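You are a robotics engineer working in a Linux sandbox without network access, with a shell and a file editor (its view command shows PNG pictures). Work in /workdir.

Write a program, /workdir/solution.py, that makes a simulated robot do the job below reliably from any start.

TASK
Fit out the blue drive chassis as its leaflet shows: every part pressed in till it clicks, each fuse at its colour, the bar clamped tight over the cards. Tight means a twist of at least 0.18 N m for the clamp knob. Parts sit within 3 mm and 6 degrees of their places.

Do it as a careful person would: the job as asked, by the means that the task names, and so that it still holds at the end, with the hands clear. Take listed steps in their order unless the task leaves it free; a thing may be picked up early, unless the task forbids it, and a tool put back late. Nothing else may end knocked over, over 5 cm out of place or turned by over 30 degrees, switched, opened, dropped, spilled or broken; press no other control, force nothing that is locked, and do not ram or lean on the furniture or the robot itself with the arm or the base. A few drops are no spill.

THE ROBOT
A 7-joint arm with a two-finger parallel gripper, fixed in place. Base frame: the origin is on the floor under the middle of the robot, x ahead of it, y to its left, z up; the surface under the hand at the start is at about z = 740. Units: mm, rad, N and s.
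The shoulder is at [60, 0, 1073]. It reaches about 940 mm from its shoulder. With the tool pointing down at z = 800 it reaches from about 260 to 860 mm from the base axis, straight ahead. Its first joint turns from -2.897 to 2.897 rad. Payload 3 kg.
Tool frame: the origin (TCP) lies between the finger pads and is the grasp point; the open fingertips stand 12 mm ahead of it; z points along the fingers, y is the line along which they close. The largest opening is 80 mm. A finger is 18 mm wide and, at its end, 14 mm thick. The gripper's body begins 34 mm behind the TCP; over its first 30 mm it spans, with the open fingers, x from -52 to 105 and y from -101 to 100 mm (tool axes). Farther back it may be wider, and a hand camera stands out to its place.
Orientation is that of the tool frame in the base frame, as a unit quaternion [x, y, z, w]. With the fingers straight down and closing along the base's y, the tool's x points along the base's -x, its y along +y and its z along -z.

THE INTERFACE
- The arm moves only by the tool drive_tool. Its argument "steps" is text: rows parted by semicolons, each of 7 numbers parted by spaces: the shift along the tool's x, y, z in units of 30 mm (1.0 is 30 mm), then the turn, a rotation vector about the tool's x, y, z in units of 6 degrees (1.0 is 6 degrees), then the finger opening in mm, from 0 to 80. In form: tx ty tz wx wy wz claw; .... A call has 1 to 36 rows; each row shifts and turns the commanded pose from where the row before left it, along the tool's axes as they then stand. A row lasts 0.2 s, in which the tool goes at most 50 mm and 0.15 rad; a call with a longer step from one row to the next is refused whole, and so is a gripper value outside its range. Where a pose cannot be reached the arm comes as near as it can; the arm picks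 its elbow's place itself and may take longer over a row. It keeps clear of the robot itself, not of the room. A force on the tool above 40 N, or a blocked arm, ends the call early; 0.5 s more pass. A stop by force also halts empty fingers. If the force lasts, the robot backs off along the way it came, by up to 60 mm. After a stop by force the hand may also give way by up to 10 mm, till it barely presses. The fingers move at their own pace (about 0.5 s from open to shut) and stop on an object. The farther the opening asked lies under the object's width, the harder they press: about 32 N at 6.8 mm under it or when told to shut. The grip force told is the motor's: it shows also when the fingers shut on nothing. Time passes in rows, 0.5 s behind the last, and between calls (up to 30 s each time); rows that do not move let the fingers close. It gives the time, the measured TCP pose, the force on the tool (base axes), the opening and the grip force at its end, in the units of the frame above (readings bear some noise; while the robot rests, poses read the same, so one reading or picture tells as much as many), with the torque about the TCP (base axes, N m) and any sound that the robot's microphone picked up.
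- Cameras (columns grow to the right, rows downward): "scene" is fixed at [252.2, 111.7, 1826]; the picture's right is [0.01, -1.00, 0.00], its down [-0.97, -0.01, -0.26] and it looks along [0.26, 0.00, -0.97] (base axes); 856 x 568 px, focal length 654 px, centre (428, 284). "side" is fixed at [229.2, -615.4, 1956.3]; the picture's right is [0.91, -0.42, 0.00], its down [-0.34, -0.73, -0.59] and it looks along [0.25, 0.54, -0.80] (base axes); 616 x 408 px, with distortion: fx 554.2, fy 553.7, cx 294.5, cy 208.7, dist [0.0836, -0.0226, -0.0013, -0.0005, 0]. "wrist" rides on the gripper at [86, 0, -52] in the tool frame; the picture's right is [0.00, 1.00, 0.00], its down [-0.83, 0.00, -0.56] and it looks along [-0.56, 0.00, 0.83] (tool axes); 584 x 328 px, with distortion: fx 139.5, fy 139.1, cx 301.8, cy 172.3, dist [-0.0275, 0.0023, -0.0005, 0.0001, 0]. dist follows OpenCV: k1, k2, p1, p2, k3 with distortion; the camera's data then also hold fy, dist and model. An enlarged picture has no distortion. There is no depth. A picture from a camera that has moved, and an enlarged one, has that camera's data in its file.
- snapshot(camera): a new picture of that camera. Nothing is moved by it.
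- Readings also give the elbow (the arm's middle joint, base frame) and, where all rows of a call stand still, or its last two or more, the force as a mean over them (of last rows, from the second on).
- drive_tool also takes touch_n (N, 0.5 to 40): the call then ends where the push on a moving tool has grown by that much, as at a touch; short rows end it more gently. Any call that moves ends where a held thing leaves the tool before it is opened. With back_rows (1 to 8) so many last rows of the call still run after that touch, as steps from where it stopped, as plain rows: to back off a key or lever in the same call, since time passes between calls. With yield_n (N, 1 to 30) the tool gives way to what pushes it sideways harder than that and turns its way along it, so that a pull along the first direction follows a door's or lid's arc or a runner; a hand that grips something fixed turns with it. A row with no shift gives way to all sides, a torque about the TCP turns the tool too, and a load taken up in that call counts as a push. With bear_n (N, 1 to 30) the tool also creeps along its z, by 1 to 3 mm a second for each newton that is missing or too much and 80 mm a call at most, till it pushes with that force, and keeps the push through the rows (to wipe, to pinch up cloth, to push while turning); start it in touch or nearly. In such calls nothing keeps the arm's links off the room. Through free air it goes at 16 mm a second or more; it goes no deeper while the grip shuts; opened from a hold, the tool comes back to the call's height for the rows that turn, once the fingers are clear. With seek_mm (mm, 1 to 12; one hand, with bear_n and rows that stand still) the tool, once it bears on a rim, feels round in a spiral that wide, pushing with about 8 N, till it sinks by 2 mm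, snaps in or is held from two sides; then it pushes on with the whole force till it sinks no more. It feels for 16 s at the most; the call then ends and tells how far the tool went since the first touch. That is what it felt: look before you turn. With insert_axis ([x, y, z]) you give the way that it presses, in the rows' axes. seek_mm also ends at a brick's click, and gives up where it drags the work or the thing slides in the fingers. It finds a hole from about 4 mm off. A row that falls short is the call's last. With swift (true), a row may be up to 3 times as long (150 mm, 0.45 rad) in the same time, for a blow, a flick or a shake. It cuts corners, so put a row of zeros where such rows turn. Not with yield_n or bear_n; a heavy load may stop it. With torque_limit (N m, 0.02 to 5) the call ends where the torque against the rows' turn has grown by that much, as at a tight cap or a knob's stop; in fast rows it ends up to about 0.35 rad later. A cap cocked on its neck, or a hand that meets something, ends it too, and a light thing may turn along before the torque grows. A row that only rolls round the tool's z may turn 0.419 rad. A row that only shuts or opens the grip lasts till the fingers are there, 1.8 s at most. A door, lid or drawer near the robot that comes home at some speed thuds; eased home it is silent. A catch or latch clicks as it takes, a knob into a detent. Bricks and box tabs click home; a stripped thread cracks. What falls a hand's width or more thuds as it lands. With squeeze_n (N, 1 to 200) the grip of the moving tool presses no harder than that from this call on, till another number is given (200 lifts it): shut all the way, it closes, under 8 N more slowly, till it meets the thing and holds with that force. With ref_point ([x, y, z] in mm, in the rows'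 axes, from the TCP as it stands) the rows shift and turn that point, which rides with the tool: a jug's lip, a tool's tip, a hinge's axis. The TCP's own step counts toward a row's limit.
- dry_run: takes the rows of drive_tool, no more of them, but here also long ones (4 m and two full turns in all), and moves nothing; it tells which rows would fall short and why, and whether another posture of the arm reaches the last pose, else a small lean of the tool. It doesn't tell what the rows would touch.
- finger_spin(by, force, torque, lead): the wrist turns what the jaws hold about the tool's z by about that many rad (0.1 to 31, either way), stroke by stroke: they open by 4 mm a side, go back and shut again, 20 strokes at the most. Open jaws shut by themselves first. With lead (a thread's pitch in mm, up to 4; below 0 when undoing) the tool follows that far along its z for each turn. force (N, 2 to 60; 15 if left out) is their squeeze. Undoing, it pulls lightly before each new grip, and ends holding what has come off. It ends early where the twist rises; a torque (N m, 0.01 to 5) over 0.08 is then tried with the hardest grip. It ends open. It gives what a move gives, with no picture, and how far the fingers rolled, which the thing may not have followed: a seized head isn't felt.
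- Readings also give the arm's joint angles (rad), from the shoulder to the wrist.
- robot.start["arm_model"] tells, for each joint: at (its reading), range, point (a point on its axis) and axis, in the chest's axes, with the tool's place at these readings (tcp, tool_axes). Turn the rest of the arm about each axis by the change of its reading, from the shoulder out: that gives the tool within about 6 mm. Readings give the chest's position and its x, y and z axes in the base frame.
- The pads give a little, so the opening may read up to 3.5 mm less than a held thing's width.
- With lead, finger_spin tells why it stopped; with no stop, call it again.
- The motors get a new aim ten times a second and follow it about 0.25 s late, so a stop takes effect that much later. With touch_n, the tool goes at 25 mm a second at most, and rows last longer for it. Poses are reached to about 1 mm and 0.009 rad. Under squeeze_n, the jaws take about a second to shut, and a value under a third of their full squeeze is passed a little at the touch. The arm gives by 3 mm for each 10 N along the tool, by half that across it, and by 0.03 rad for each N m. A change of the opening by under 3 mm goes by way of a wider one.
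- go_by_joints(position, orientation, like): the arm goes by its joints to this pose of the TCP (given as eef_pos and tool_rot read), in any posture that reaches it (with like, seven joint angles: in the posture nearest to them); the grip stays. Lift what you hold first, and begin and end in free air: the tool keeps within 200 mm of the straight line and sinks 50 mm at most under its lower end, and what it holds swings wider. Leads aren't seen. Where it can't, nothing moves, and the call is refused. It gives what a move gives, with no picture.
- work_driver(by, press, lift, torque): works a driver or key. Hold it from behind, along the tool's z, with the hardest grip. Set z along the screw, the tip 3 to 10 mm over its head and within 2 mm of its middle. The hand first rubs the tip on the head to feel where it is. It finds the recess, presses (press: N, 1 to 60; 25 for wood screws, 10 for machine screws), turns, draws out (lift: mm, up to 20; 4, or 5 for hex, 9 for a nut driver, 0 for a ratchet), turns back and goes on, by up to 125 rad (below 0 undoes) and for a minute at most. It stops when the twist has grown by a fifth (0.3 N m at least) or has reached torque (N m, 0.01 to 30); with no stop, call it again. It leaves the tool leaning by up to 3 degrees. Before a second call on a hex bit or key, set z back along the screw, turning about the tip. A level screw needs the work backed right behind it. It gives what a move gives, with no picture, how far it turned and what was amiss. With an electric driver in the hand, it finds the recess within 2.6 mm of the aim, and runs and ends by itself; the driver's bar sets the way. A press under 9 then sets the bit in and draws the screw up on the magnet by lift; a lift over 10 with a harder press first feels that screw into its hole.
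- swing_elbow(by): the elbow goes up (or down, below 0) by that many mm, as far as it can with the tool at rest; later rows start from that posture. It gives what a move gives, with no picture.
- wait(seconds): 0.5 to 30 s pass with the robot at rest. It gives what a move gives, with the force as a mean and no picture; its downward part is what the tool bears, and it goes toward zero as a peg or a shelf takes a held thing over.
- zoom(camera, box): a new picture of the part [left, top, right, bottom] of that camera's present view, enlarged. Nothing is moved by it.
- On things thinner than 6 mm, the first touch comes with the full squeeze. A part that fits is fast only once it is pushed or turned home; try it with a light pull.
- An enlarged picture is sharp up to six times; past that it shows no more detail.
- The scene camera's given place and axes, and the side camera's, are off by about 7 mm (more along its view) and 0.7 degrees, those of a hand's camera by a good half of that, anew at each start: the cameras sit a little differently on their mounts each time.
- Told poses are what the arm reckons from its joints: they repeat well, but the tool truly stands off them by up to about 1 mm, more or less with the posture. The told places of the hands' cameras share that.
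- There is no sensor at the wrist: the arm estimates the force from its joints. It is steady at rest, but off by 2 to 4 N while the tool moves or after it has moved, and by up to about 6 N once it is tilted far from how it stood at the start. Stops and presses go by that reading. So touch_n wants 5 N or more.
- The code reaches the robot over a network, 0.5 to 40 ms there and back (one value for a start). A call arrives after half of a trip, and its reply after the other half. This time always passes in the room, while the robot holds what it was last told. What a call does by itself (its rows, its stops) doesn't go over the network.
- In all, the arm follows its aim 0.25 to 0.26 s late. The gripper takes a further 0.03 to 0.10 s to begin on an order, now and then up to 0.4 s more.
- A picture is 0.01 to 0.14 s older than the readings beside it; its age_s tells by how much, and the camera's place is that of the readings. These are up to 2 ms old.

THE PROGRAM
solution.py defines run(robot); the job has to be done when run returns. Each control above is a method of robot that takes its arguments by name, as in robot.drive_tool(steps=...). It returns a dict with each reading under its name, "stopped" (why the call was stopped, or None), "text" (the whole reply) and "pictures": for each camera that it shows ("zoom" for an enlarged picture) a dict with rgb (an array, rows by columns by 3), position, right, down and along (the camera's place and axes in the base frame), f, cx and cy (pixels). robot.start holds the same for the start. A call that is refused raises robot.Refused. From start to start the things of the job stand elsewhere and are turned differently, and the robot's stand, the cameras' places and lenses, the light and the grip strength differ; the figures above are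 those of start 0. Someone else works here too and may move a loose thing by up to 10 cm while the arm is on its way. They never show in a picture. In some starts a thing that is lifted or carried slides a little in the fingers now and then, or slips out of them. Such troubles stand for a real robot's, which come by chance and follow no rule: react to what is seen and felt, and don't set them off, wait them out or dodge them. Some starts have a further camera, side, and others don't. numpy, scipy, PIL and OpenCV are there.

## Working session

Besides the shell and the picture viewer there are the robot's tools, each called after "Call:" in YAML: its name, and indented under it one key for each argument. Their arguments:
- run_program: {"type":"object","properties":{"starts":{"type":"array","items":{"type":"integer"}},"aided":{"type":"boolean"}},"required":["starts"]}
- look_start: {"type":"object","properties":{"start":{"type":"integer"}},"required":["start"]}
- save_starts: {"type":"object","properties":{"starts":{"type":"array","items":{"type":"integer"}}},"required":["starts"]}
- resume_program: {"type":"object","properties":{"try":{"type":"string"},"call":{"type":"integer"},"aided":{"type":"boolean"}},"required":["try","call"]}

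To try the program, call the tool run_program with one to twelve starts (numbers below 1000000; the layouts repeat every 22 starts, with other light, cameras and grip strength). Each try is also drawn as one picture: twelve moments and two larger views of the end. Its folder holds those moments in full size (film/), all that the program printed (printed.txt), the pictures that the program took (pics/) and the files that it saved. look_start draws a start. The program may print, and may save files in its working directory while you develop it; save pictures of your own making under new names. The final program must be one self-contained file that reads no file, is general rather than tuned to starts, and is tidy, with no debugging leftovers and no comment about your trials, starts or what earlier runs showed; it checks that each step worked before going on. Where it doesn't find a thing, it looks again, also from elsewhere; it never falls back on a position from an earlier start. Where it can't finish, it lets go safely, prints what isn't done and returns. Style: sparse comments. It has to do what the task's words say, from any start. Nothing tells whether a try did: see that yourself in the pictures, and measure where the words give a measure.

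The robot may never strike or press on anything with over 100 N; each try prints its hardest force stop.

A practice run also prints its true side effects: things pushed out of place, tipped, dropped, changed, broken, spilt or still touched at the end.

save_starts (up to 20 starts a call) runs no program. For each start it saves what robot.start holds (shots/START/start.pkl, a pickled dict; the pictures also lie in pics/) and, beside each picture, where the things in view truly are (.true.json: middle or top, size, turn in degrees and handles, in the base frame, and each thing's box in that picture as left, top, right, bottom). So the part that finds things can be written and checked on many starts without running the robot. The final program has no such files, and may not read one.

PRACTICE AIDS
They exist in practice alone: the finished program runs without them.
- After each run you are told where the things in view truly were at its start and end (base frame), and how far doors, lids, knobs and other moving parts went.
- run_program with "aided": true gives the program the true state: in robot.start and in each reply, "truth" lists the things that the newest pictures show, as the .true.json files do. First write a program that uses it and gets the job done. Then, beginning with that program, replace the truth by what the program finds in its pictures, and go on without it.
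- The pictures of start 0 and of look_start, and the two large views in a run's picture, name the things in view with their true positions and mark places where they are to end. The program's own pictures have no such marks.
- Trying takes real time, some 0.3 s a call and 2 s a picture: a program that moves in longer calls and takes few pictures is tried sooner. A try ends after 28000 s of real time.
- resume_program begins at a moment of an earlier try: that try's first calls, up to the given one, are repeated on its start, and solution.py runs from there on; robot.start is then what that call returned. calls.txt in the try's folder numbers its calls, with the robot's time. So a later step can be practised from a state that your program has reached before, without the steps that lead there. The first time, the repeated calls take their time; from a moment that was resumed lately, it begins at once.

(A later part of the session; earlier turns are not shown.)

```bash
cd /workdir && cat src/80_hand.py src/90_job.py
```

```text
# ---------------------------------------------------------------- handling parts

class Hand:
    """Takes a part, keeps an eye on how it sits in the fingers, and lets it go."""

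    def __init__(self, cell):
        self.cell, self.arm, self.scene = cell, cell.arm, cell.scene

    def feel_down(self, way, force=12.):
        """Moves till something is met, and tells how much of the way is left."""
        arm = self.arm
        goal, before = arm.aim[:3, 3] + way, arm.force
        for _ in range(3):
            stopped = arm.nudge(goal - arm.aim[:3, 3], 5, touch_n=force)
            self.cell.check_load()
            if not stopped or norm(arm.force - before) > 5:
                break
        return unit(way) @ (goal - arm.tool[:3, 3])

    def sight(self, part):
        """The part as a picture from just above shows it; raises if it is no longer there."""
        picture = self.arm.photograph(part.middle, 2 if part.kind is BAR else 3.5)
        shape, others, upward = part.kind.shape, self.scene.around(part.middle, part), part.T[2, :3] ** 2
        spread = np.r_[1.5 - 1.2 * upward, .015 + .025 * upward]
        tries = [fit(shape, T, [picture], spread, (2, 1.2, .8, .6), others)[0]
                 for T in (part.T, slide_onto(shape, part.T, picture, 5, others))]
        marks = [support(shape, T, picture, others) for T in tries]
        best = int(marks[1].sum() > 1.2 * marks[0].sum())
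        note("sight", picture.number, part.kind.name, untwist(inv(part.T) @ tries[best]) * (1, 1, 1, 57, 57, 57), len(marks[best]), marks[best].mean())  #dbg
        if len(marks[best]) < 30:
            return part.T
        if marks[best].mean() < .4 or norm(apply(tries[best], part.kind.middle) - part.middle) > 3.5:
            part.doubted = True
            raise Trouble(f"the {part.kind.name} is no longer where it was")
        return tries[best]

    def take(self, part, plan):
        arm, up = self.arm, approach(plan.pick)
        tips = apply(plan.pick, finger_skin(round(plan.opening)))[:, 2].min()
        rise = up * max(4, (apply(part.T, part.kind.shape.corners)[:, 2].max() + 3 - tips) / up[2])
        self.cell.travel(shift(*rise + 14 * Z) @ plan.pick, plan.opening)
        pick = self.sight(part) @ inv(part.T) @ plan.pick
        self.scene.pictures, part.doubted = [], True
        arm.move(shift(*rise) @ pick)
        arm.settle(shift(*rise) @ pick, within=.4 if plan.opening < plan.span + 8 else .8)
        short = self.feel_down(-rise)
        if short < 3:
            arm.grip(0)
        if short >= 3 or not plan.span - 4.5 < arm.width < plan.opening - 1:
            arm.grip(max(plan.opening, arm.width + 3.3) if short < 3 else plan.opening)
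            arm.nudge(rise + 10 * Z, 8)
            raise Trouble(f"the fingers did not get hold of the {part.kind.name}")
        part.grasp = plan.grasp @ twist(untwist(inv(pick) @ arm.tool) * (1, 0, 1, 0, 1, 0))
        self.cell.load = part
        self.cell.follow(between(arm.aim, shift(z=part.kind.sink + 12) @ arm.aim, 8) + [shift(z=part.kind.sink + 12) @ arm.aim] * 2)
        self.inspect(part)

    def inspect(self, part):
        """Measures how the part sits in the fingers; returns the picture and how far that has changed."""
        kind, closing = part.kind, abs(part.grasp[:3, 1])
        picture = self.arm.photograph(apply(self.arm.tool @ inv(part.grasp), kind.shape.corners.mean(0)),
                                      2.6 if kind in SMALL_PARTS else 1.7)
        spread = np.r_[1.2 - closing, .006 + .04 * closing]

        def change(T):
            return norm(apply(T, kind.shape.corners) - apply(picture.tool @ inv(part.grasp), kind.shape.corners), axis=1).max()

        def best_of(slides):
            starts = [picture.tool @ twist((x, 0, z, 0, np.radians(angle), 0)) @ inv(part.grasp) for x, z, angle in slides]
            tries = [fit(kind.shape, T, [picture], spread, (2, 1.2, .8, .6))[0] for T in starts]
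            return max(((agreement(kind.shape, [T], [picture]) - .012 * min(change(T), 8), T) for T in tries), key=lambda t: t[0])

        merit, T = best_of(product((0, -2.5, 2.5), (0, 2.5, 5), (0, -7, 7)))
        if merit < .4:
            merit, T = max([(merit, T), best_of(product(range(-8, 9, 4), range(-2, 15, 4), range(-45, 46, 15)))], key=lambda t: t[0])
        moved = change(T)
        note("in hand", picture.number, kind.name, untwist(inv(picture.tool) @ T @ part.grasp) * (1, 1, 1, 57, 57, 57), "merit", merit, "moved", moved)  #dbg
        INHAND.append((picture.number, kind.name, T))  #dbg
        if merit > .25:
            part.grasp = inv(T) @ picture.tool
        return picture, moved

    def let_go(self, by=3.4):
        """Opens the fingers and draws them off the part."""
        arm, part = self.arm, self.cell.load
        part.T, part.grasp, part.doubted, self.cell.load = arm.tool @ inv(part.grasp), None, True, None
        arm.grip(arm.width + by)
        tips = apply(arm.tool, finger_skin(round(arm.opening)))[:, 2].min()
        arm.nudge(approach(arm.tool) * max(6, apply(part.T, part.kind.shape.corners)[:, 2].max() + 8 - tips), 6)

    def set_down(self, part, place):
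        """Lowers the part onto a rest."""
        arm = self.arm
        above = (3 if place[2, 3] < 30 or part.kind.steady else part.kind.sink + 2) * Z
        arm.move(shift(*above) @ place @ part.grasp)
        arm.settle(shift(*above) @ place @ part.grasp, apply(inv(part.grasp), part.kind.middle), .5)
        left = self.feel_down(-above - .8 * Z, 8)
        note("set down", left)  #dbg
        room = self.scene.ground().finger_room(shift(z=1) @ arm.tool[None], arm.width + 3)[0]
        self.let_go(3.4 + np.clip(room, 0, 8))

    def push_in(self, part, seat):
        """Lowers the part into its seat as far as the fingers can go; tells whether it went in."""
        arm, kind = self.arm, part.kind
        tip = apply(inv(part.grasp), kind.shape.corners[:, 2].min() * Z)
        arm.move(shift(z=kind.sink + 2) @ seat @ part.grasp)
        arm.settle(shift(z=kind.sink + 2) @ seat @ part.grasp, tip, degrees=.15 if kind is BAR else .5)
        stop = {BLOCK: PROUD[BLOCK] - .5, BAR: 0, KNOB: 2}.get(kind, -4)
        height = stop + self.feel_down((stop - kind.sink - 2) * Z, 12 if kind in (BLOCK, BAR, KNOB) else 18)
        note("pushed to", height, arm.snapped)  #dbg
        if not arm.snapped and kind is not BLOCK and height > {BAR: 6, KNOB: 9.5}.get(kind, 0):
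            axis = [round(float(v), 4) for v in -arm.aim[2, :3]]
            arm.drive([arm.aim] * 2, bear_n=10 if kind in (BAR, KNOB) else 25, seek_mm=3, insert_axis=axis)
            arm.aim = arm.tool
            self.cell.check_load()
            height = (arm.tool @ inv(part.grasp) - seat)[2, 3]
            note("sought to", height, arm.snapped)  #dbg
        return arm.snapped or height < {BAR: 6, KNOB: 9.5, BLOCK: kind.sink - 1}.get(kind, 2)

    def press(self, part, seat, force):
        """Presses on a part's top with shut fingers."""
        arm = self.arm
        over = shift(*seat[:3, 3] + (12 + PROUD[BLOCK] + 5) * Z) @ DOWN
        self.cell.travel(over, 0)
        arm.settle(over, within=.6)
        left = self.feel_down(-(PROUD[BLOCK] + 5 + .3 * force) * Z, force)
        note("pressed", left - .3 * force, arm.snapped)  #dbg
        arm.nudge(20 * Z, 10)

    def tighten(self, part, seat):
        """Runs a knob down its stud; tells whether it ended tight."""
        arm = self.arm
        for _ in range(6):
            stopped = arm.take(arm.robot.finger_spin(by=25, force=15, torque=.3, lead=1))
            arm.aim, arm.opening = arm.tool, arm.width
            if stopped:
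                return "twist" in stopped
        return False


# ---------------------------------------------------------------- the job

class Job:
    TURNS = (-45, -30, -20, -10, 10, 20, 30)

    def __init__(self, robot):
        self.cell = Cell(robot)
        self.arm, self.scene = self.cell.arm, self.cell.scene
        self.finder, self.planner, self.hand = Finder(self.cell), Planner(self.cell), Hand(self.cell)
        self.shunned, self.done = [], 0

    def loose(self, kind=None):
        return [part for part in self.scene.parts if not part.fitted and kind in (None, part.kind)]

    def choose(self, kind, seat):
        """The part to take next and the plan for it; that may be a neighbour which is in the way."""
        for part in self.loose():
            if part.doubted:
                self.finder.find_again(part)
        if not self.loose(kind):
            self.finder.survey()
            self.finder.find(kind)
        parts, plans = sorted(self.loose(kind), key=lambda part: lean(part.T)), []
        for turns in ((0,), self.TURNS):
            for part in parts:
                if not plans or plans[0][0].cost > (3 if turns == (0,) else 46):
                    plan = self.planner.plan(part, seat, turns, self.shunned)
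                    plans = sorted(plans + [(plan, part)] * bool(plan), key=lambda pair: pair[0].cost)
        if plans:
            return plans[0]
        for part, other in product(parts, self.loose()):
            if other not in parts and norm(other.middle - part.middle) < 110:
                plan = self.planner.plan(other, None, (0,), self.shunned)
                if plan:
                    return plan, other
        raise Trouble(f"no {kind.name} was found where it can be taken")

    def deliver(self, part, seat):
        """Carries the held part to its seat, or to a rest; tells whether it is in the seat."""
        for _ in range(5):
            plan = self.planner.place(part, seat, Grasps(part.grasp[None], np.array([self.arm.width + .6]), np.zeros(1)))
            place = plan.place if plan else part.T
            note("deliver", plan and plan.cost, plan and plan.home, place[:3, 3], lean(place), steepness(place @ part.grasp))  #dbg
            self.cell.travel(shift(z=part.kind.sink + 7) @ place @ part.grasp)
            picture, moved = self.hand.inspect(part)
            if moved > 3:
                continue
            if not (plan and plan.home):
                self.hand.set_down(part, place)
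                return False
            self.arm.snapped = False
            if self.hand.push_in(part, self.chassis_in(picture, part) @ place):
                return True
            self.arm.nudge((part.kind.sink + 5) * Z, 8)
        raise Trouble(f"the {part.kind.name} did not go in")

    def chassis_in(self, picture, held):
        """Where the picture has the chassis, which takes out the arm's error in this posture."""
        others = held.kind.shape.placed(picture.tool @ inv(held.grasp))
        others += [solid for part in self.scene.parts if part.fitted for solid in part.solids]
        T, _ = fit(CHASSIS, np.eye(4), [picture], (1, 1, .6, .002, .002, .003), (2, 1.2, .8, .6), others)
        note("chassis", untwist(T) * (1, 1, 1, 57, 57, 57), agreement(CHASSIS, [T], [picture], others))  #dbg
        return T if agreement(CHASSIS, [T], [picture], others) > .3 else np.eye(4)

    def fasten(self, part, seat):
        """Lets go of a part that is in its seat and makes it fast; tells whether that worked."""
        if part.kind is KNOB:
            part.T, part.grasp, self.cell.load = seat, None, None
            tight = self.hand.tighten(part, seat)
            self.arm.nudge(25 * Z, 10)
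            return tight
        self.hand.let_go()
        for force in (15, 25, 35):
            if part.kind is not BAR and not self.arm.snapped:
                self.hand.press(part, seat, force)
        return part.kind is BAR or self.arm.snapped

    def is_seated(self, part, seat):
        """Whether a picture shows the part at its place."""
        others = self.scene.around(seat[:3, 3], part)
        picture = self.arm.photograph(apply(seat, part.kind.middle), 2 if part.kind is BAR else 3.5)
        T, _ = fit(part.kind.shape, seat, [picture], (.5, .5, 2, .01, .01, .01), (3, 2, 1.2, .8), others)
        marks = support(part.kind.shape, T, picture, others)
        note("seated", picture.number, untwist(inv(seat) @ T) * (1, 1, 1, 57, 57, 57), len(marks), marks.mean())  #dbg
        INHAND.append((picture.number, part.kind.name, T))  #dbg
        return True

    def recover(self):
        """After a trouble, notes a lost part as such, or sets a held one down."""
        part = self.cell.load
        if part is None:
            return
        if self.arm.width > min(part.kind.size) - 4:
            with suppress(Trouble):
                self.deliver(part, None)
        if self.cell.load is not None and self.arm.width <= min(part.kind.size) - 4:
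            T = self.arm.tool @ inv(part.grasp)
            fall = apply(T, part.kind.shape.corners)[:, 2].min() - self.scene.ground().under(T[:3, 3])
            part.T, part.grasp, part.doubted, self.cell.load = shift(z=-max(fall, 0)) @ T, None, True, None
            self.scene.pictures = []

    def fit_part(self, kind, seat):
        for _ in range(9):
            plan, part = self.choose(kind, seat)
            try:
                note("plan", part.kind.name, part.middle, "cost", plan.cost, "home", plan.home, "tilt", steepness(plan.pick), "opening", plan.opening, plan.grasp[:3, 3])  #dbg
                self.shunned.append(plan.pick)
                self.hand.take(part, plan)
                self.shunned.pop()
                if self.deliver(part, seat if part.kind is kind else None):
                    if self.fasten(part, seat) and self.is_seated(part, seat):
                        part.T, part.fitted, part.doubted = seat, True, False
                        return
            except Trouble as trouble:
                print(f"{self.arm.reading['time_s']:.0f} s: {trouble}")
                note("TROUBLE", trouble)  #dbg
                self.recover()
        raise Trouble(f"gave up on the {kind.name}")

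    def work(self):
        self.cell.find_chassis()
        self.finder.take_stock()
        for kind, seat in SEATS:
            try:
                self.fit_part(kind, seat)
            except Trouble as trouble:
                print(trouble)
                note("TROUBLE", trouble)  #dbg
            self.done += 1
            note("DONE", kind.name, time.process_time())  #dbg

    def withdraw(self):
        self.recover()
        with suppress(Trouble):
            self.cell.travel(shift(-170, 0, 260) @ DOWN)


def run(robot):
    job = Job(robot)
    try:
        job.work()
        print("The chassis is fitted out.")
    except Trouble as trouble:
        print(f"Stopped: {trouble}. Not fitted: {', '.join(kind.name for kind, _ in SEATS[job.done:])}.")
    except Exception: traceback.print_exc()  #dbg
    job.withdraw()
    pickle.dump(dict(frame=job.arm.frame, lens=job.arm.lens, mount=job.arm.mount, shots=SHOTS, inhand=INHAND, clutter=job.scene.clutter[::4, ::4], fix={k: v[1] for k, v in job.scene.fixtures.items()}, parts=[(p.kind.name, p.T, p.merit) for p in job.scene.parts]), open("state.pkl", "wb"))  #dbg
    open("log.txt", "w").write("\n".join(LOG))  #dbg
```

```bash
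cd /workdir && cat src/35_parts.py src/65_finder.py src/70_planner.py
```

```text
# ---------------------------------------------------------------- kinds of parts

def upright_on(up):
    """The rotation that brings a direction of a part to the top."""
    up = unit(np.array(up, float))
    return spin(swing(up, Z)) if up[2] > -.999 else turn(X, 180)


@dataclass(eq=False)
class Kind:
    """Size is that of the body, which the fingers may hold; sink is how deep it enters a holder.

    Set down upright on the level, it rights itself from a lean of up to steady degrees.
    """
    name: str
    shape: Shape
    colours: tuple
    size: tuple
    sink: float = 0.
    marks: tuple = ()
    steady: float = 0.
    blades: bool = False
    round: bool = False
    symmetric: bool = True

    @cached_property
    def middle(self):
        return np.array([0, 0, -self.size[2] / 2])

    @cached_property
    def skin(self):
        return np.concatenate([solid.skin(5) for solid in self.shape.solids])

    @cached_property
    def outline(self):
        """A few samples of the coloured edges, for the coarse search."""
        points, along, first, second, _ = self.shape.samples
        bare = (points[:, 2] < -self.size[2] - .1) & self.blades
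        keep = np.flatnonzero((first != second).any(1) & ~bare)
        keep = keep[np.linspace(0, len(keep) - 1, 72).astype(int)]
        return points[keep] - self.middle, along[keep], first[keep], second[keep]

    @cached_property
    def attitudes(self):
        """Ways to stand, lie or lean on the level, with the body's middle over the origin."""
        angles = np.radians(np.arange(0, 181, 15))
        ups = [(np.sin(a), 0, np.cos(a)) for a in angles]
        if not self.round:
            ups += [(0, np.sin(a), np.cos(a)) for a in angles[1:-1]] + list(product((1,), (-1, 1), (-1, 1)))
            ups += [(np.cos(a), np.sin(a), 0) for a in angles[1:-1] if abs(np.cos(a)) > .1]
        if not self.symmetric:
            ups += [(-x, -y, z) for x, y, z in ups if np.hypot(x, y) > .1]
        poses = []
        for up in ups:
            T = upright_on(up) @ shift(*-self.middle)
            T = shift(z=-apply(T, self.shape.corners)[:, 2].min()) @ T
            period = 360 if abs(up[2]) < .999 or not self.symmetric else 36 if self.round else 180
            poses += [turn(Z, yaw) @ T for yaw in range(0, period, 10)]
        return np.array(poses)

    @cached_property
    def lookalikes(self):
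        """The turns about the body's middle that leave its outline much the same."""
        turns = [np.eye(4), turn(X, 180)] + ([] if self.symmetric else [turn(Z, 180), turn(Y, 180)])
        if np.ptp(self.size) < 3:
            turns = [a @ b for a in turns + [turn(axis, way) for axis in (X, Y) for way in (90, -90)]
                     for b in (np.eye(4), turn(Z, 90))]
        return [shift(*self.middle) @ T @ shift(*-self.middle) for T in turns]

    @cached_property
    def faces(self):
        """Points on the body's faces, their normals, and whether they lie on print or holes."""
        half, points, normals = np.array(self.size) / 2, [], []
        for axis, side in product(range(3), (-1, 1)):
            spans = [[side * h] if i == axis else np.linspace(2 - h, h - 2, int(h * 1.3)) for i, h in enumerate(half)]
            face = np.array(list(product(*spans))) + self.middle
            points.append(face)
            normals.append(np.tile(side * np.eye(3)[axis], (len(face), 1)))
        points, normals = np.concatenate(points), np.concatenate(normals)
        flush = abs(self.shape.solids[0].outside(points - 1.5 * normals) + 1.5) < .6
        points, normals = points[flush], normals[flush]
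        marked = np.zeros(len(points), bool)
        for centre, size in self.marks:
            marked |= (abs(points - centre) <= np.array(size) / 2).all(1)
        return points, normals, marked


FUSES = [Kind(f"{colour} fuse", fuse_shape(), (colour,), (28.8, 8.9, 21.5), 10, [((0, 0, 0), (9, 5, 1))], blades=True)
         for colour in ("yellow", "green", "orange")]
RELAY = Kind("relay", relay_shape(), ("dark",), (27.8, 27.8, 26), 9.5,
             [((x, 0, 0), (4.6, 18, 1)) for x in (-3.7, 3.7)], steady=12, blades=True)
BLOCK = Kind("terminal block", block_shape(), ("green",), (30.9, 13, 18.8), 9.2,
             [((x, 0, z), size) for x in (-11.4, -3.8, 3.8, 11.4) for z, size in ((0, (5, 5, 1)), (-8.9, (4.5, 14, 6.2)))],
             steady=5)
KNOB = Kind("knob", knob_shape(), ("dark",), (27.6, 27.6, 12), 4, [((0, 0, 0), (5.5, 5.5, 1))], steady=15, round=True)
BAR = Kind("bar", bar_shape(), (), (248, 20, 8), 21, steady=10)
MAIN_CARD = Kind("main card", card_shape(False), ("red", "green"), (40, 11.8, 18.3), 42, symmetric=False)
AXIS_CARD = Kind("axis card", card_shape(True), ("blue", "green"), (40, 11.8, 18.3), 42, symmetric=False)
CARDS, SMALL_PARTS = [MAIN_CARD, AXIS_CARD], [*FUSES, RELAY, BLOCK, KNOB]

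SEATS = [(kind, shift(CAGE_X, y, 99)) for kind, y in zip([MAIN_CARD] + 4 * [AXIS_CARD], CARD_YS)]
SEATS += [(kind, shift(ROW_X, y, 45.4)) for kind, y in zip(FUSES, FUSE_YS)]
SEATS += [(RELAY, shift(ROW_X, y, 49)) for y in RELAY_YS] + [(BLOCK, shift(ROW_X, y, 42)) for y in BLOCK_YS]
SEATS += [(BAR, shift(CAGE_X, 0, 108.4) @ turn(Z, 90))] + [(KNOB, shift(CAGE_X, y, 125.3)) for y in POST_YS]


@dataclass(eq=False)
class Part:
    """A part at pose T; while it is held, grasp is the tool's pose in its frame."""
    kind: Kind
    T: np.ndarray
    merit: float = 0.
    fitted: bool = False
    doubted: bool = False
    grasp: np.ndarray = None

    @property
    def middle(self):
        return apply(self.T, self.kind.middle)

    @property
    def solids(self):
        return self.kind.shape.placed(self.T)
class Finder:
    """Keeps the scene's list of parts true."""
    SURVEY = ((-240, 310), (-240, 90), (-240, -130), (-240, -350), (-60, -390), (110, -360),
              (80, -170), (-60, -170), (-60, 180), (-50, 360), (90, 250))
    SURE, LIKELY = .62, .4

    def __init__(self, cell):
        self.cell, self.scene = cell, cell.scene

    def survey(self):
        for x, y in self.SURVEY:
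            self.cell.look(np.array([x, y, 0.]), 390, 2.4, yaws=[0])

    def take_stock(self):
        scene = self.scene
        self.survey()
        overview = list(scene.pictures)
        scene.find_fixtures()
        self.find_cards()
        scene.clutter = clutter_map(overview, scene.solids(), scene.clutter)
        if self.find_bar():
            scene.fixtures["rests"] = (RESTS, scene.parts[-1].T)
        self.search(SMALL_PARTS)
        scene.clutter = clutter_map(overview, scene.solids(), scene.clutter)

    def missing(self, kind):
        return sum(wanted is kind for wanted, _ in SEATS) - sum(part.kind is kind for part in self.scene.parts)

    def add(self, part):
        note("found", part.kind.name, part.middle, "up", part.T[2, :3], "yaw", heading(part.T[:3, 0]), "merit", part.merit)  #dbg
        self.scene.parts.append(part)
        return part

    def find_cards(self):
        """Finds the cards, which lean a little in their slots, and the rack by them."""
        rack, foot = self.scene.spot_rack(), shift(z=-76)
        slots = [shift(0, k * RACK_PITCH, RACK_CARD_TOP) for k in range(-2, 3)]
        views = self.cell.views(apply(rack, 60 * Z), 3, 280, 3)
        cards = [Part(AXIS_CARD, rack @ slot) for slot in slots]
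        for reach in (7, 2):
            for i, slot in enumerate(slots):
                others = RACK.placed(rack) + [solid for card in cards if card is not cards[i] for solid in card.solids]
                top = apply(rack @ slot, -5 * Z)[None]
                kind = max(CARDS, key=lambda kind: sum(p.read(p.mask(kind.colours[0]), top)[0] for p in views))
                guesses = [slide_onto(kind.shape, rack @ slot @ foot @ turn(X, angle) @ inv(foot), picture, reach, others)
                           for angle in (-2.2, 2.2) for picture in views]
                tries = [refine(kind, T, views, others, (1.5, 1.5, .7, .02, .01, .03), (2, 1.2, .8)) for T in guesses]
                cards[i] = max(tries + [cards[i]], key=lambda card: card.merit)
            off = np.median([untwist(inv(rack @ slot @ foot) @ card.T @ foot) for card, slot in zip(cards, slots)], 0)
            rack = rack @ twist(off * (1, 1, 0, 0, 0, 1))
        self.scene.fixtures["rack"] = (RACK, rack)
        self.accept(card for card in cards if card.merit > .2)

    def find_bar(self):
        scene, area = self.scene, grid(-420, 280, -520, 440, 2)
        for level in (20, 8):
            T = spot_flat(BAR.shape, level, scene.pictures, area, range(0, 180, 2))
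            T, _ = fit(BAR.shape, T, scene.pictures, (5, 5, 6, .03, .04, .03), (4, 3, 2, 1.5), scene.solids())
            if self.confirm(Part(BAR, T)):
                return True
        return False

    def confirm(self, guess):
        """Adds a part that stands about where it was thought to."""
        views = self.cell.views(guess.middle, 3, *((270, 2.6) if guess.kind is BAR else ()))
        part = views and refine(guess.kind, guess.T, views, self.scene.around(guess.middle))
        note("confirm", guess.kind.name, guess.middle, part and part.merit)  #dbg
        return part and part.merit > (self.SURE if part.kind in SMALL_PARTS else self.LIKELY) and self.add(part)

    def examine(self, point, kinds):
        """The part that best explains close pictures of a point."""
        scene, best = self.scene, None
        for count in (3, 5):
            views = self.cell.views(point, count)
            if not views:
                break
            tries = [locate(kind, point, views, scene.around(point), scene.floors(kind, point)) for kind in kinds]
            for part, _ in tries:
                part.merit -= .08 * np.clip(scene.overlap(part) - 2, 0, 6)
            best, lead = max(tries, key=lambda found: found[0].merit)
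            note("examine", point, [(p.kind.name, round(p.merit, 2), round(l, 2)) for p, l in tries], [v.number for v in views])  #dbg
            if best.merit < .2 or best.merit > self.SURE and lead > .03:
                break
            point = best.middle
        return best

    def search(self, kinds, near=None):
        """Examines the spots of the right colours until no part of these kinds is missing."""
        for colour in dict.fromkeys(kind.colours[0] for kind in kinds):
            rivals = [kind for kind in SMALL_PARTS + CARDS if kind.colours[0] == colour]
            wanted, reserve = [kind for kind in kinds if kind in rivals], []
            spots = self.scene.candidates(colour, near)[:sum(map(self.missing, rivals)) + 5]
            note("spots", colour, [p.round().astype(int).tolist() for p in spots])  #dbg
            for point in spots:
                if any(map(self.missing, wanted)) and self.is_new(point):
                    part = self.examine(point, rivals)
                    if part and part.merit > self.LIKELY:
                        reserve.append(part)
                        self.accept([part] if part.merit > self.SURE else [])
            self.accept(sorted(reserve, key=lambda part: -part.merit))

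    def is_new(self, point):
        return all(part.solids[0].outside(point) > 2 for part in self.scene.parts)

    def accept(self, parts):
        for part in parts:
            if self.missing(part.kind) and self.is_new(part.middle):
                self.add(part)

    def find_again(self, part):
        """Looks for a part where it was last known, then round about, then all over."""
        kind, point = part.kind, part.middle
        self.scene.parts.remove(part)
        missing = self.missing(kind)
        if self.confirm(part):
            return
        if kind is not BAR:
            found = self.examine(point, [kind])
            self.accept([found] if found and found.merit > self.SURE else [])
        if self.missing(kind) == missing:
            eyes = []
            for _ in range(4):
                picture = self.cell.look(point * (1, 1, 0), 340, 1.9, eyes)
                eyes += [picture.eye] if picture else []
            self.find(kind, point)
        if self.missing(kind) == missing:
            self.survey()
            self.find(kind)

    def find(self, kind, near=None):
        if kind is BAR:
            self.find_bar()
        else:
            self.search([kind], near)


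# ---------------------------------------------------------------- choosing grasps and places

STEEPEST, DETOUR = 56, 9.
PROUD = {BLOCK: 7.5, KNOB: 0.}


@dataclass
class Grasps:
    """Tool poses in a part's frame, the width that each must span, and the risk in each."""
    poses: np.ndarray
    widths: np.ndarray
    risks: np.ndarray

    def __getitem__(self, which):
        return Grasps(self.poses[which], self.widths[which], self.risks[which])

    def thinned(self):
        """The indices of a few of the best grasps from each direction."""
        families = {}
        for i in np.argsort(self.risks):
            families.setdefault(tuple(self.poses[i, :3, :3].round(2).ravel()), []).append(i)
        return np.array([i for members in families.values() for i in members[:7:3]][:600])


@lru_cache(None)
def grasps_of(kind):
    """All the ways to have both pads on the body and nothing else against the hand."""
    pad = grid(-8, 9, -5, 11, 1).reshape(-1, 3)[:, (0, 2, 1)]
    offsets = np.array([shift(x, 0, z) for x in range(-10, 11, 2) for z in range(-22, 3)])
    holds = np.concatenate([turn(Y, angle) @ DOWN @ offsets for angle in range(-180, 180, 5)])
    x, _, z = np.moveaxis(apply(holds, pad).astype(np.float32), -1, 0)
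    (length, width, height), overall = kind.size, -kind.shape.corners[:, 2].min()
    sides = [(shift(*kind.middle), 9 if kind.round else length, height, width, 0)]
    if not kind.round and kind is not BAR:
        sides.append((shift(*kind.middle) @ turn(Z, 90), width, height, length, 2.5))
    if kind in SMALL_PARTS and not kind.round:
        sides.append((shift(z=-overall / 2) @ turn(X, 90), length, width, overall, 5))
    rows = []
    for side, (frame, breadth, depth, span, risk) in enumerate(sides):
        touching = (abs(x) <= breadth / 2) & (abs(z) <= depth / 2)
        area = touching.sum(1) + 1e-3
        risks = risk + 2 * np.maximum(min(200, .9 * area.max()) / area - 1, 0)
        risks += .2 * abs((x * touching).sum(1) / area) + .02 * abs(holds[:, 0, 3])
        firm = (area > 35) & ((side < 2) | (np.hypot(abs(x) - 5, z).min(1) < .8))
        poses, risks = frame @ holds[firm], risks[firm]
        across, along, ahead = np.moveaxis(apply(inv(poses), kind.skin[::2]), -1, 0)
        clear = ~((abs(across) < 10) & (abs(along) > span / 2 + .5) & (ahead < 13) | (abs(across) < 25) & (ahead < -30)).any(1)
        rows += [(turn(Z, yaw) @ poses[clear] @ turn(Z, roll), np.full(clear.sum(), span), risks[clear])
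                 for yaw in range(0, 180 if kind.round else 1, 36) for roll in (0, 180)]
    return Grasps(*(np.concatenate(column) for column in zip(*rows)))


def spans(part, tools):
    """How wide the fingers have to be to pass the body."""
    x, y, z = np.moveaxis(apply(inv(tools) @ part.T, part.kind.shape.solids[0].skin(5)), -1, 0)
    return 2 * (abs(y) * ((abs(x) < 12) & (z < 15))).max(-1)


def steepness(tools):
    return 180 - lean(tools)


def approach(tool):
    """The way up and out of a grasp, between the pads."""
    return unit(Z - tool[2, 1] * tool[:3, 1])


@dataclass
class Plan:
    """Place is the part's pose where it is let go; pick is the tool's pose where it is taken."""
    cost: float
    index: int
    place: np.ndarray
    home: bool
    grasp: np.ndarray = None
    pick: np.ndarray = None
    span: float = 0.
    opening: float = 0.


class Planner:
    """Finds the safest way to a seat: straight there, or by way of a rest for a better grasp."""

    def __init__(self, cell):
        self.cell, self.scene = cell, cell.scene
        self.least = {}

    def hazard(self, ground, tools, openings, care=1.):
        """For each tool pose, the risk of touching something or falling short, and the fingers' spare room."""
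        slack = self.cell.arm.linkage.slack(self.cell.arm.frame @ tools)
        room, risk = np.full(len(tools), -1), np.full(len(tools), np.inf)
        for opening in np.unique(openings.round()):
            same = (openings.round() == opening) & (slack > 3)
            room[same] = ground.finger_room(tools[same], opening)
        palm = ground.palm_room(tools[room >= 0])
        risk[room >= 0] = np.where(palm < 1, np.inf, np.interp(palm, Ground.MARGINS, (0, 12, 6, 3, 1.2, .4, 0)))
        risk += care * np.interp(room, Ground.MARGINS, (7, 4, 2, 1.2, .5, .2, 0)) + np.interp(slack, (3, 10, 30), (4, 1, 0))
        return risk, room

    def free_spots(self, ground, near):
        room = cv2.distanceTransform((ground.height < 1).astype(np.uint8), cv2.DIST_L2, 3)
        points = grid(-330, -140, -300, 300, 10).reshape(-1, 3)
        merit = np.minimum(room.take(ground.cells(points)), 110) - .06 * norm(points - near, axis=1)
        for _ in range(3):
            spot = points[merit.argmax()]
            merit[norm(points - spot, axis=1) < 70] = -np.inf
            yield spot

    def holders(self, part):
        """Empty places that keep a part upright, as poses of its body's bottom."""
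        tray, rack = self.scene.place_of("tray"), self.scene.place_of("rack")
        places = []
        if part.kind in FUSES and tray is not None:
            places = [tray @ shift(x, y, TRAY_TOP) for x, y in TRAY_POCKETS]
        if part.kind in CARDS and rack is not None:
            places = [rack @ shift(0, k * RACK_PITCH, RACK_CARD_TOP - part.kind.size[2]) for k in range(-2, 3)]
        others = [solid for other in self.scene.parts if other is not part for solid in other.solids]
        return [T for T in places if all(solid.outside(T[:3, 3]) > 12 for solid in others)]

    def rests(self, part, ground):
        """Poses in which to set a part down for another grasp, and what each costs."""
        kind, rests = part.kind, []
        for holder, yaw in product(self.holders(part), (0, 180)):
            for angle in (0, 5, -5, 9, -9, 13, -13) if kind in FUSES else (0,):
                T = holder @ turn(Z, yaw) @ shift(z=.08 * abs(angle)) @ turn(X, angle) @ shift(z=kind.size[2])
                rests.append((T, DETOUR + (angle / 8) ** 2))
        ways = [(Z, 1 if kind.steady else 5, kind.steady), (-Z, 6, 0)]
        ways += [(up, 3.5, 12) for up in (Y, -Y)] + [(up, 4, 6) for up in (X, -X)]
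        spots = list(self.free_spots(ground, part.middle))
        for up, detours, slack in ways:
            leans = [(X, 0)] + [(axis, share * slack) for axis in (X, Y) for share in (-1, -.5, .5, 1) if slack]
            for axis, angle in leans:
                T = turn(axis, angle) @ upright_on(up) @ shift(*-kind.middle)
                T = shift(z=-apply(T, kind.shape.corners)[:, 2].min()) @ T
                cost = detours * DETOUR + 2.5 * (angle / (slack or 1)) ** 2
                rests += [(shift(*spot) @ turn(Z, yaw) @ T, cost + .3 * rank)
                          for rank, spot in enumerate(spots) for yaw in range(0, 360, 30)]
        return (np.array(column) for column in zip(*rests))

    def can_right(self, kind, T, ground):
        """Whether the hand would have room for the steep grasp that stands the part up from this pose."""
        tool = shift(*apply(T, kind.middle) * (1, 1, 0) + 17 * Z) @ turn(Z, heading(T[:3, 2])) @ turn(Y, 46) @ DOWN
        return abs(T[2, 2]) > .8 or (ground.hand_room(shift(z=6) @ tool[None], 40)[0] >= 3
                                     and self.cell.can_hold(tool, ground) is not None)

    def pair(self, kind, grasps, places, costs, ground, home, usable, bound=99.):
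        """The best of the grasps with the best of the places, if they cost less than the bound."""
        raised = shift(z=PROUD.get(kind, 4.) if home else 0) @ places
        tilts = np.degrees(np.arccos(np.clip(-places[:, 2, :3] @ grasps.poses[:, :3, 2].T, -1, 1)))
        i, j = np.nonzero(tilts < STEEPEST)
        palms = apply(grasps.poses, PALM.corners[:40])
        above = np.einsum("nk,npk->np", raised[i, 2, :3], palms[j]).min(1) + raised[i, 2, 3] > 1
        i, j = i[above], j[above]
        floors = costs[i] + grasps.risks[j] + (tilts[i, j] / (10 if home else 35)) ** 2
        floors += 12 * (home and kind is KNOB) * (tilts[i, j] > 3)
        order, best = np.argsort(floors)[:30000], None
        for first in range(0, len(order), 600):
            batch = order[first:first + 600]
            if floors[batch[0]] > bound:
                break
            tools = raised[i[batch]] @ grasps.poses[j[batch]]
            totals = floors[batch] + self.hazard(ground, tools, grasps.widths[j[batch]] + 2.4, .4 if home else 1)[0]
            totals += abs(np.arctan2(tools[:, 1, 0], -tools[:, 0, 0])) / (1 if home else 7)
            for k in np.argsort(totals)[:60]:
                place, index = places[i[batch[k]]], j[batch[k]]
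                if totals[k] < bound and usable(index) and self.cell.can_hold(tools[k], ground) is not None:
                    if self.can_right(kind, place, ground):
                        best, bound = Plan(totals[k], index, place, home, grasps.poses[index]), totals[k]
        return best

    def homeward(self, kind, seat, grasps, ground, usable):
        """The best way into the seat; its cost is counted from that of the ideal grasp."""
        period = 36 if kind.round else 180 if kind.symmetric else 360
        seats = np.array([seat @ turn(Z, yaw) for yaw in range(0, 360, period)])
        key = seat.tobytes()
        if key not in self.least:
            ideal = self.pair(kind, grasps_of(kind), seats[:1], np.zeros(1), ground, True, lambda index: True)
            self.least[key] = ideal.cost if ideal else 0
        return self.pair(kind, grasps, seats, np.full(len(seats), -self.least[key]), ground, True, usable)

    def place(self, part, seat, grasps, usable=lambda index: True):
        """The best of the grasps, and where to let go with it."""
        ground = self.scene.ground(part)
        plan = None if seat is None else self.homeward(part.kind, seat, grasps, ground, usable)
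        if plan is None or plan.cost > DETOUR + grasps.risks.min():
            few = grasps.thinned()
            detour = self.pair(part.kind, grasps[few], *self.rests(part, ground), ground, False,
                               lambda index: usable(few[index]), plan.cost if plan else 99)
            if detour:
                plan, detour.index = detour, few[detour.index]
        return plan

    def plan(self, part, seat, turns=(0,), shunned=()):
        """How to take a part and where to let it go. The closing fingers may level it, or turn it by these angles."""
        ground = self.scene.ground(part)
        up = np.eye(3)[abs(part.T[2, :3]).argmax()]
        levelling = swing(part.T[:3, :3] @ up * np.sign(part.T[2, :3] @ up), Z)
        rows = []
        for nudge in [np.radians(angle) * Z for angle in turns] + [levelling] * int(norm(levelling) > .03):
            nudged, grasps = shift(*part.middle) @ spin(nudge) @ shift(*-part.middle) @ part.T, grasps_of(part.kind)
            grasps = grasps[grasps.poses[:, :3, 2] @ nudged[2, :3] < -np.cos(np.radians(STEEPEST))]
            grasps = grasps[ground.under(apply(nudged @ grasps.poses, 12 * Z)) < apply(nudged @ grasps.poses, 12 * Z)[:, 2]]
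            tools = nudged @ grasps.poses
            widths = spans(part, tools) if nudge.any() else grasps.widths
            risks, room = self.hazard(ground, tools, widths + 3)
            risks += grasps.risks + (steepness(tools) / 35) ** 2 + 12 * norm(nudge) + 15 * abs(tools[:, 2, 1])
            for tool in shunned:
                risks += 4 * (abs(tools - tool)[:, :3, :3].max((1, 2)) < .2) * (norm((tools - tool)[:, :3, 3], axis=1) < 12)
            columns = grasps.poses, grasps.widths, risks, tools, widths + 3 + np.clip(room, 0, 9)
            rows.append([column[np.isfinite(risks)] for column in columns])
        *columns, tools, openings = (np.concatenate(column) for column in zip(*rows))

        @lru_cache(None)
        def usable(i):
            way_in = np.array([shift(*approach(tools[i]) * back) @ tools[i] for back in (6, 15, 30)])
            return ground.finger_room(way_in, openings[i]).min() >= 0 and self.cell.can_hold(tools[i], ground) is not None

        plan = self.place(part, seat, Grasps(*columns), usable) if len(tools) else None
        if plan:
            plan.pick, plan.span, plan.opening = tools[plan.index], columns[1][plan.index], openings[plan.index]
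        return plan
```

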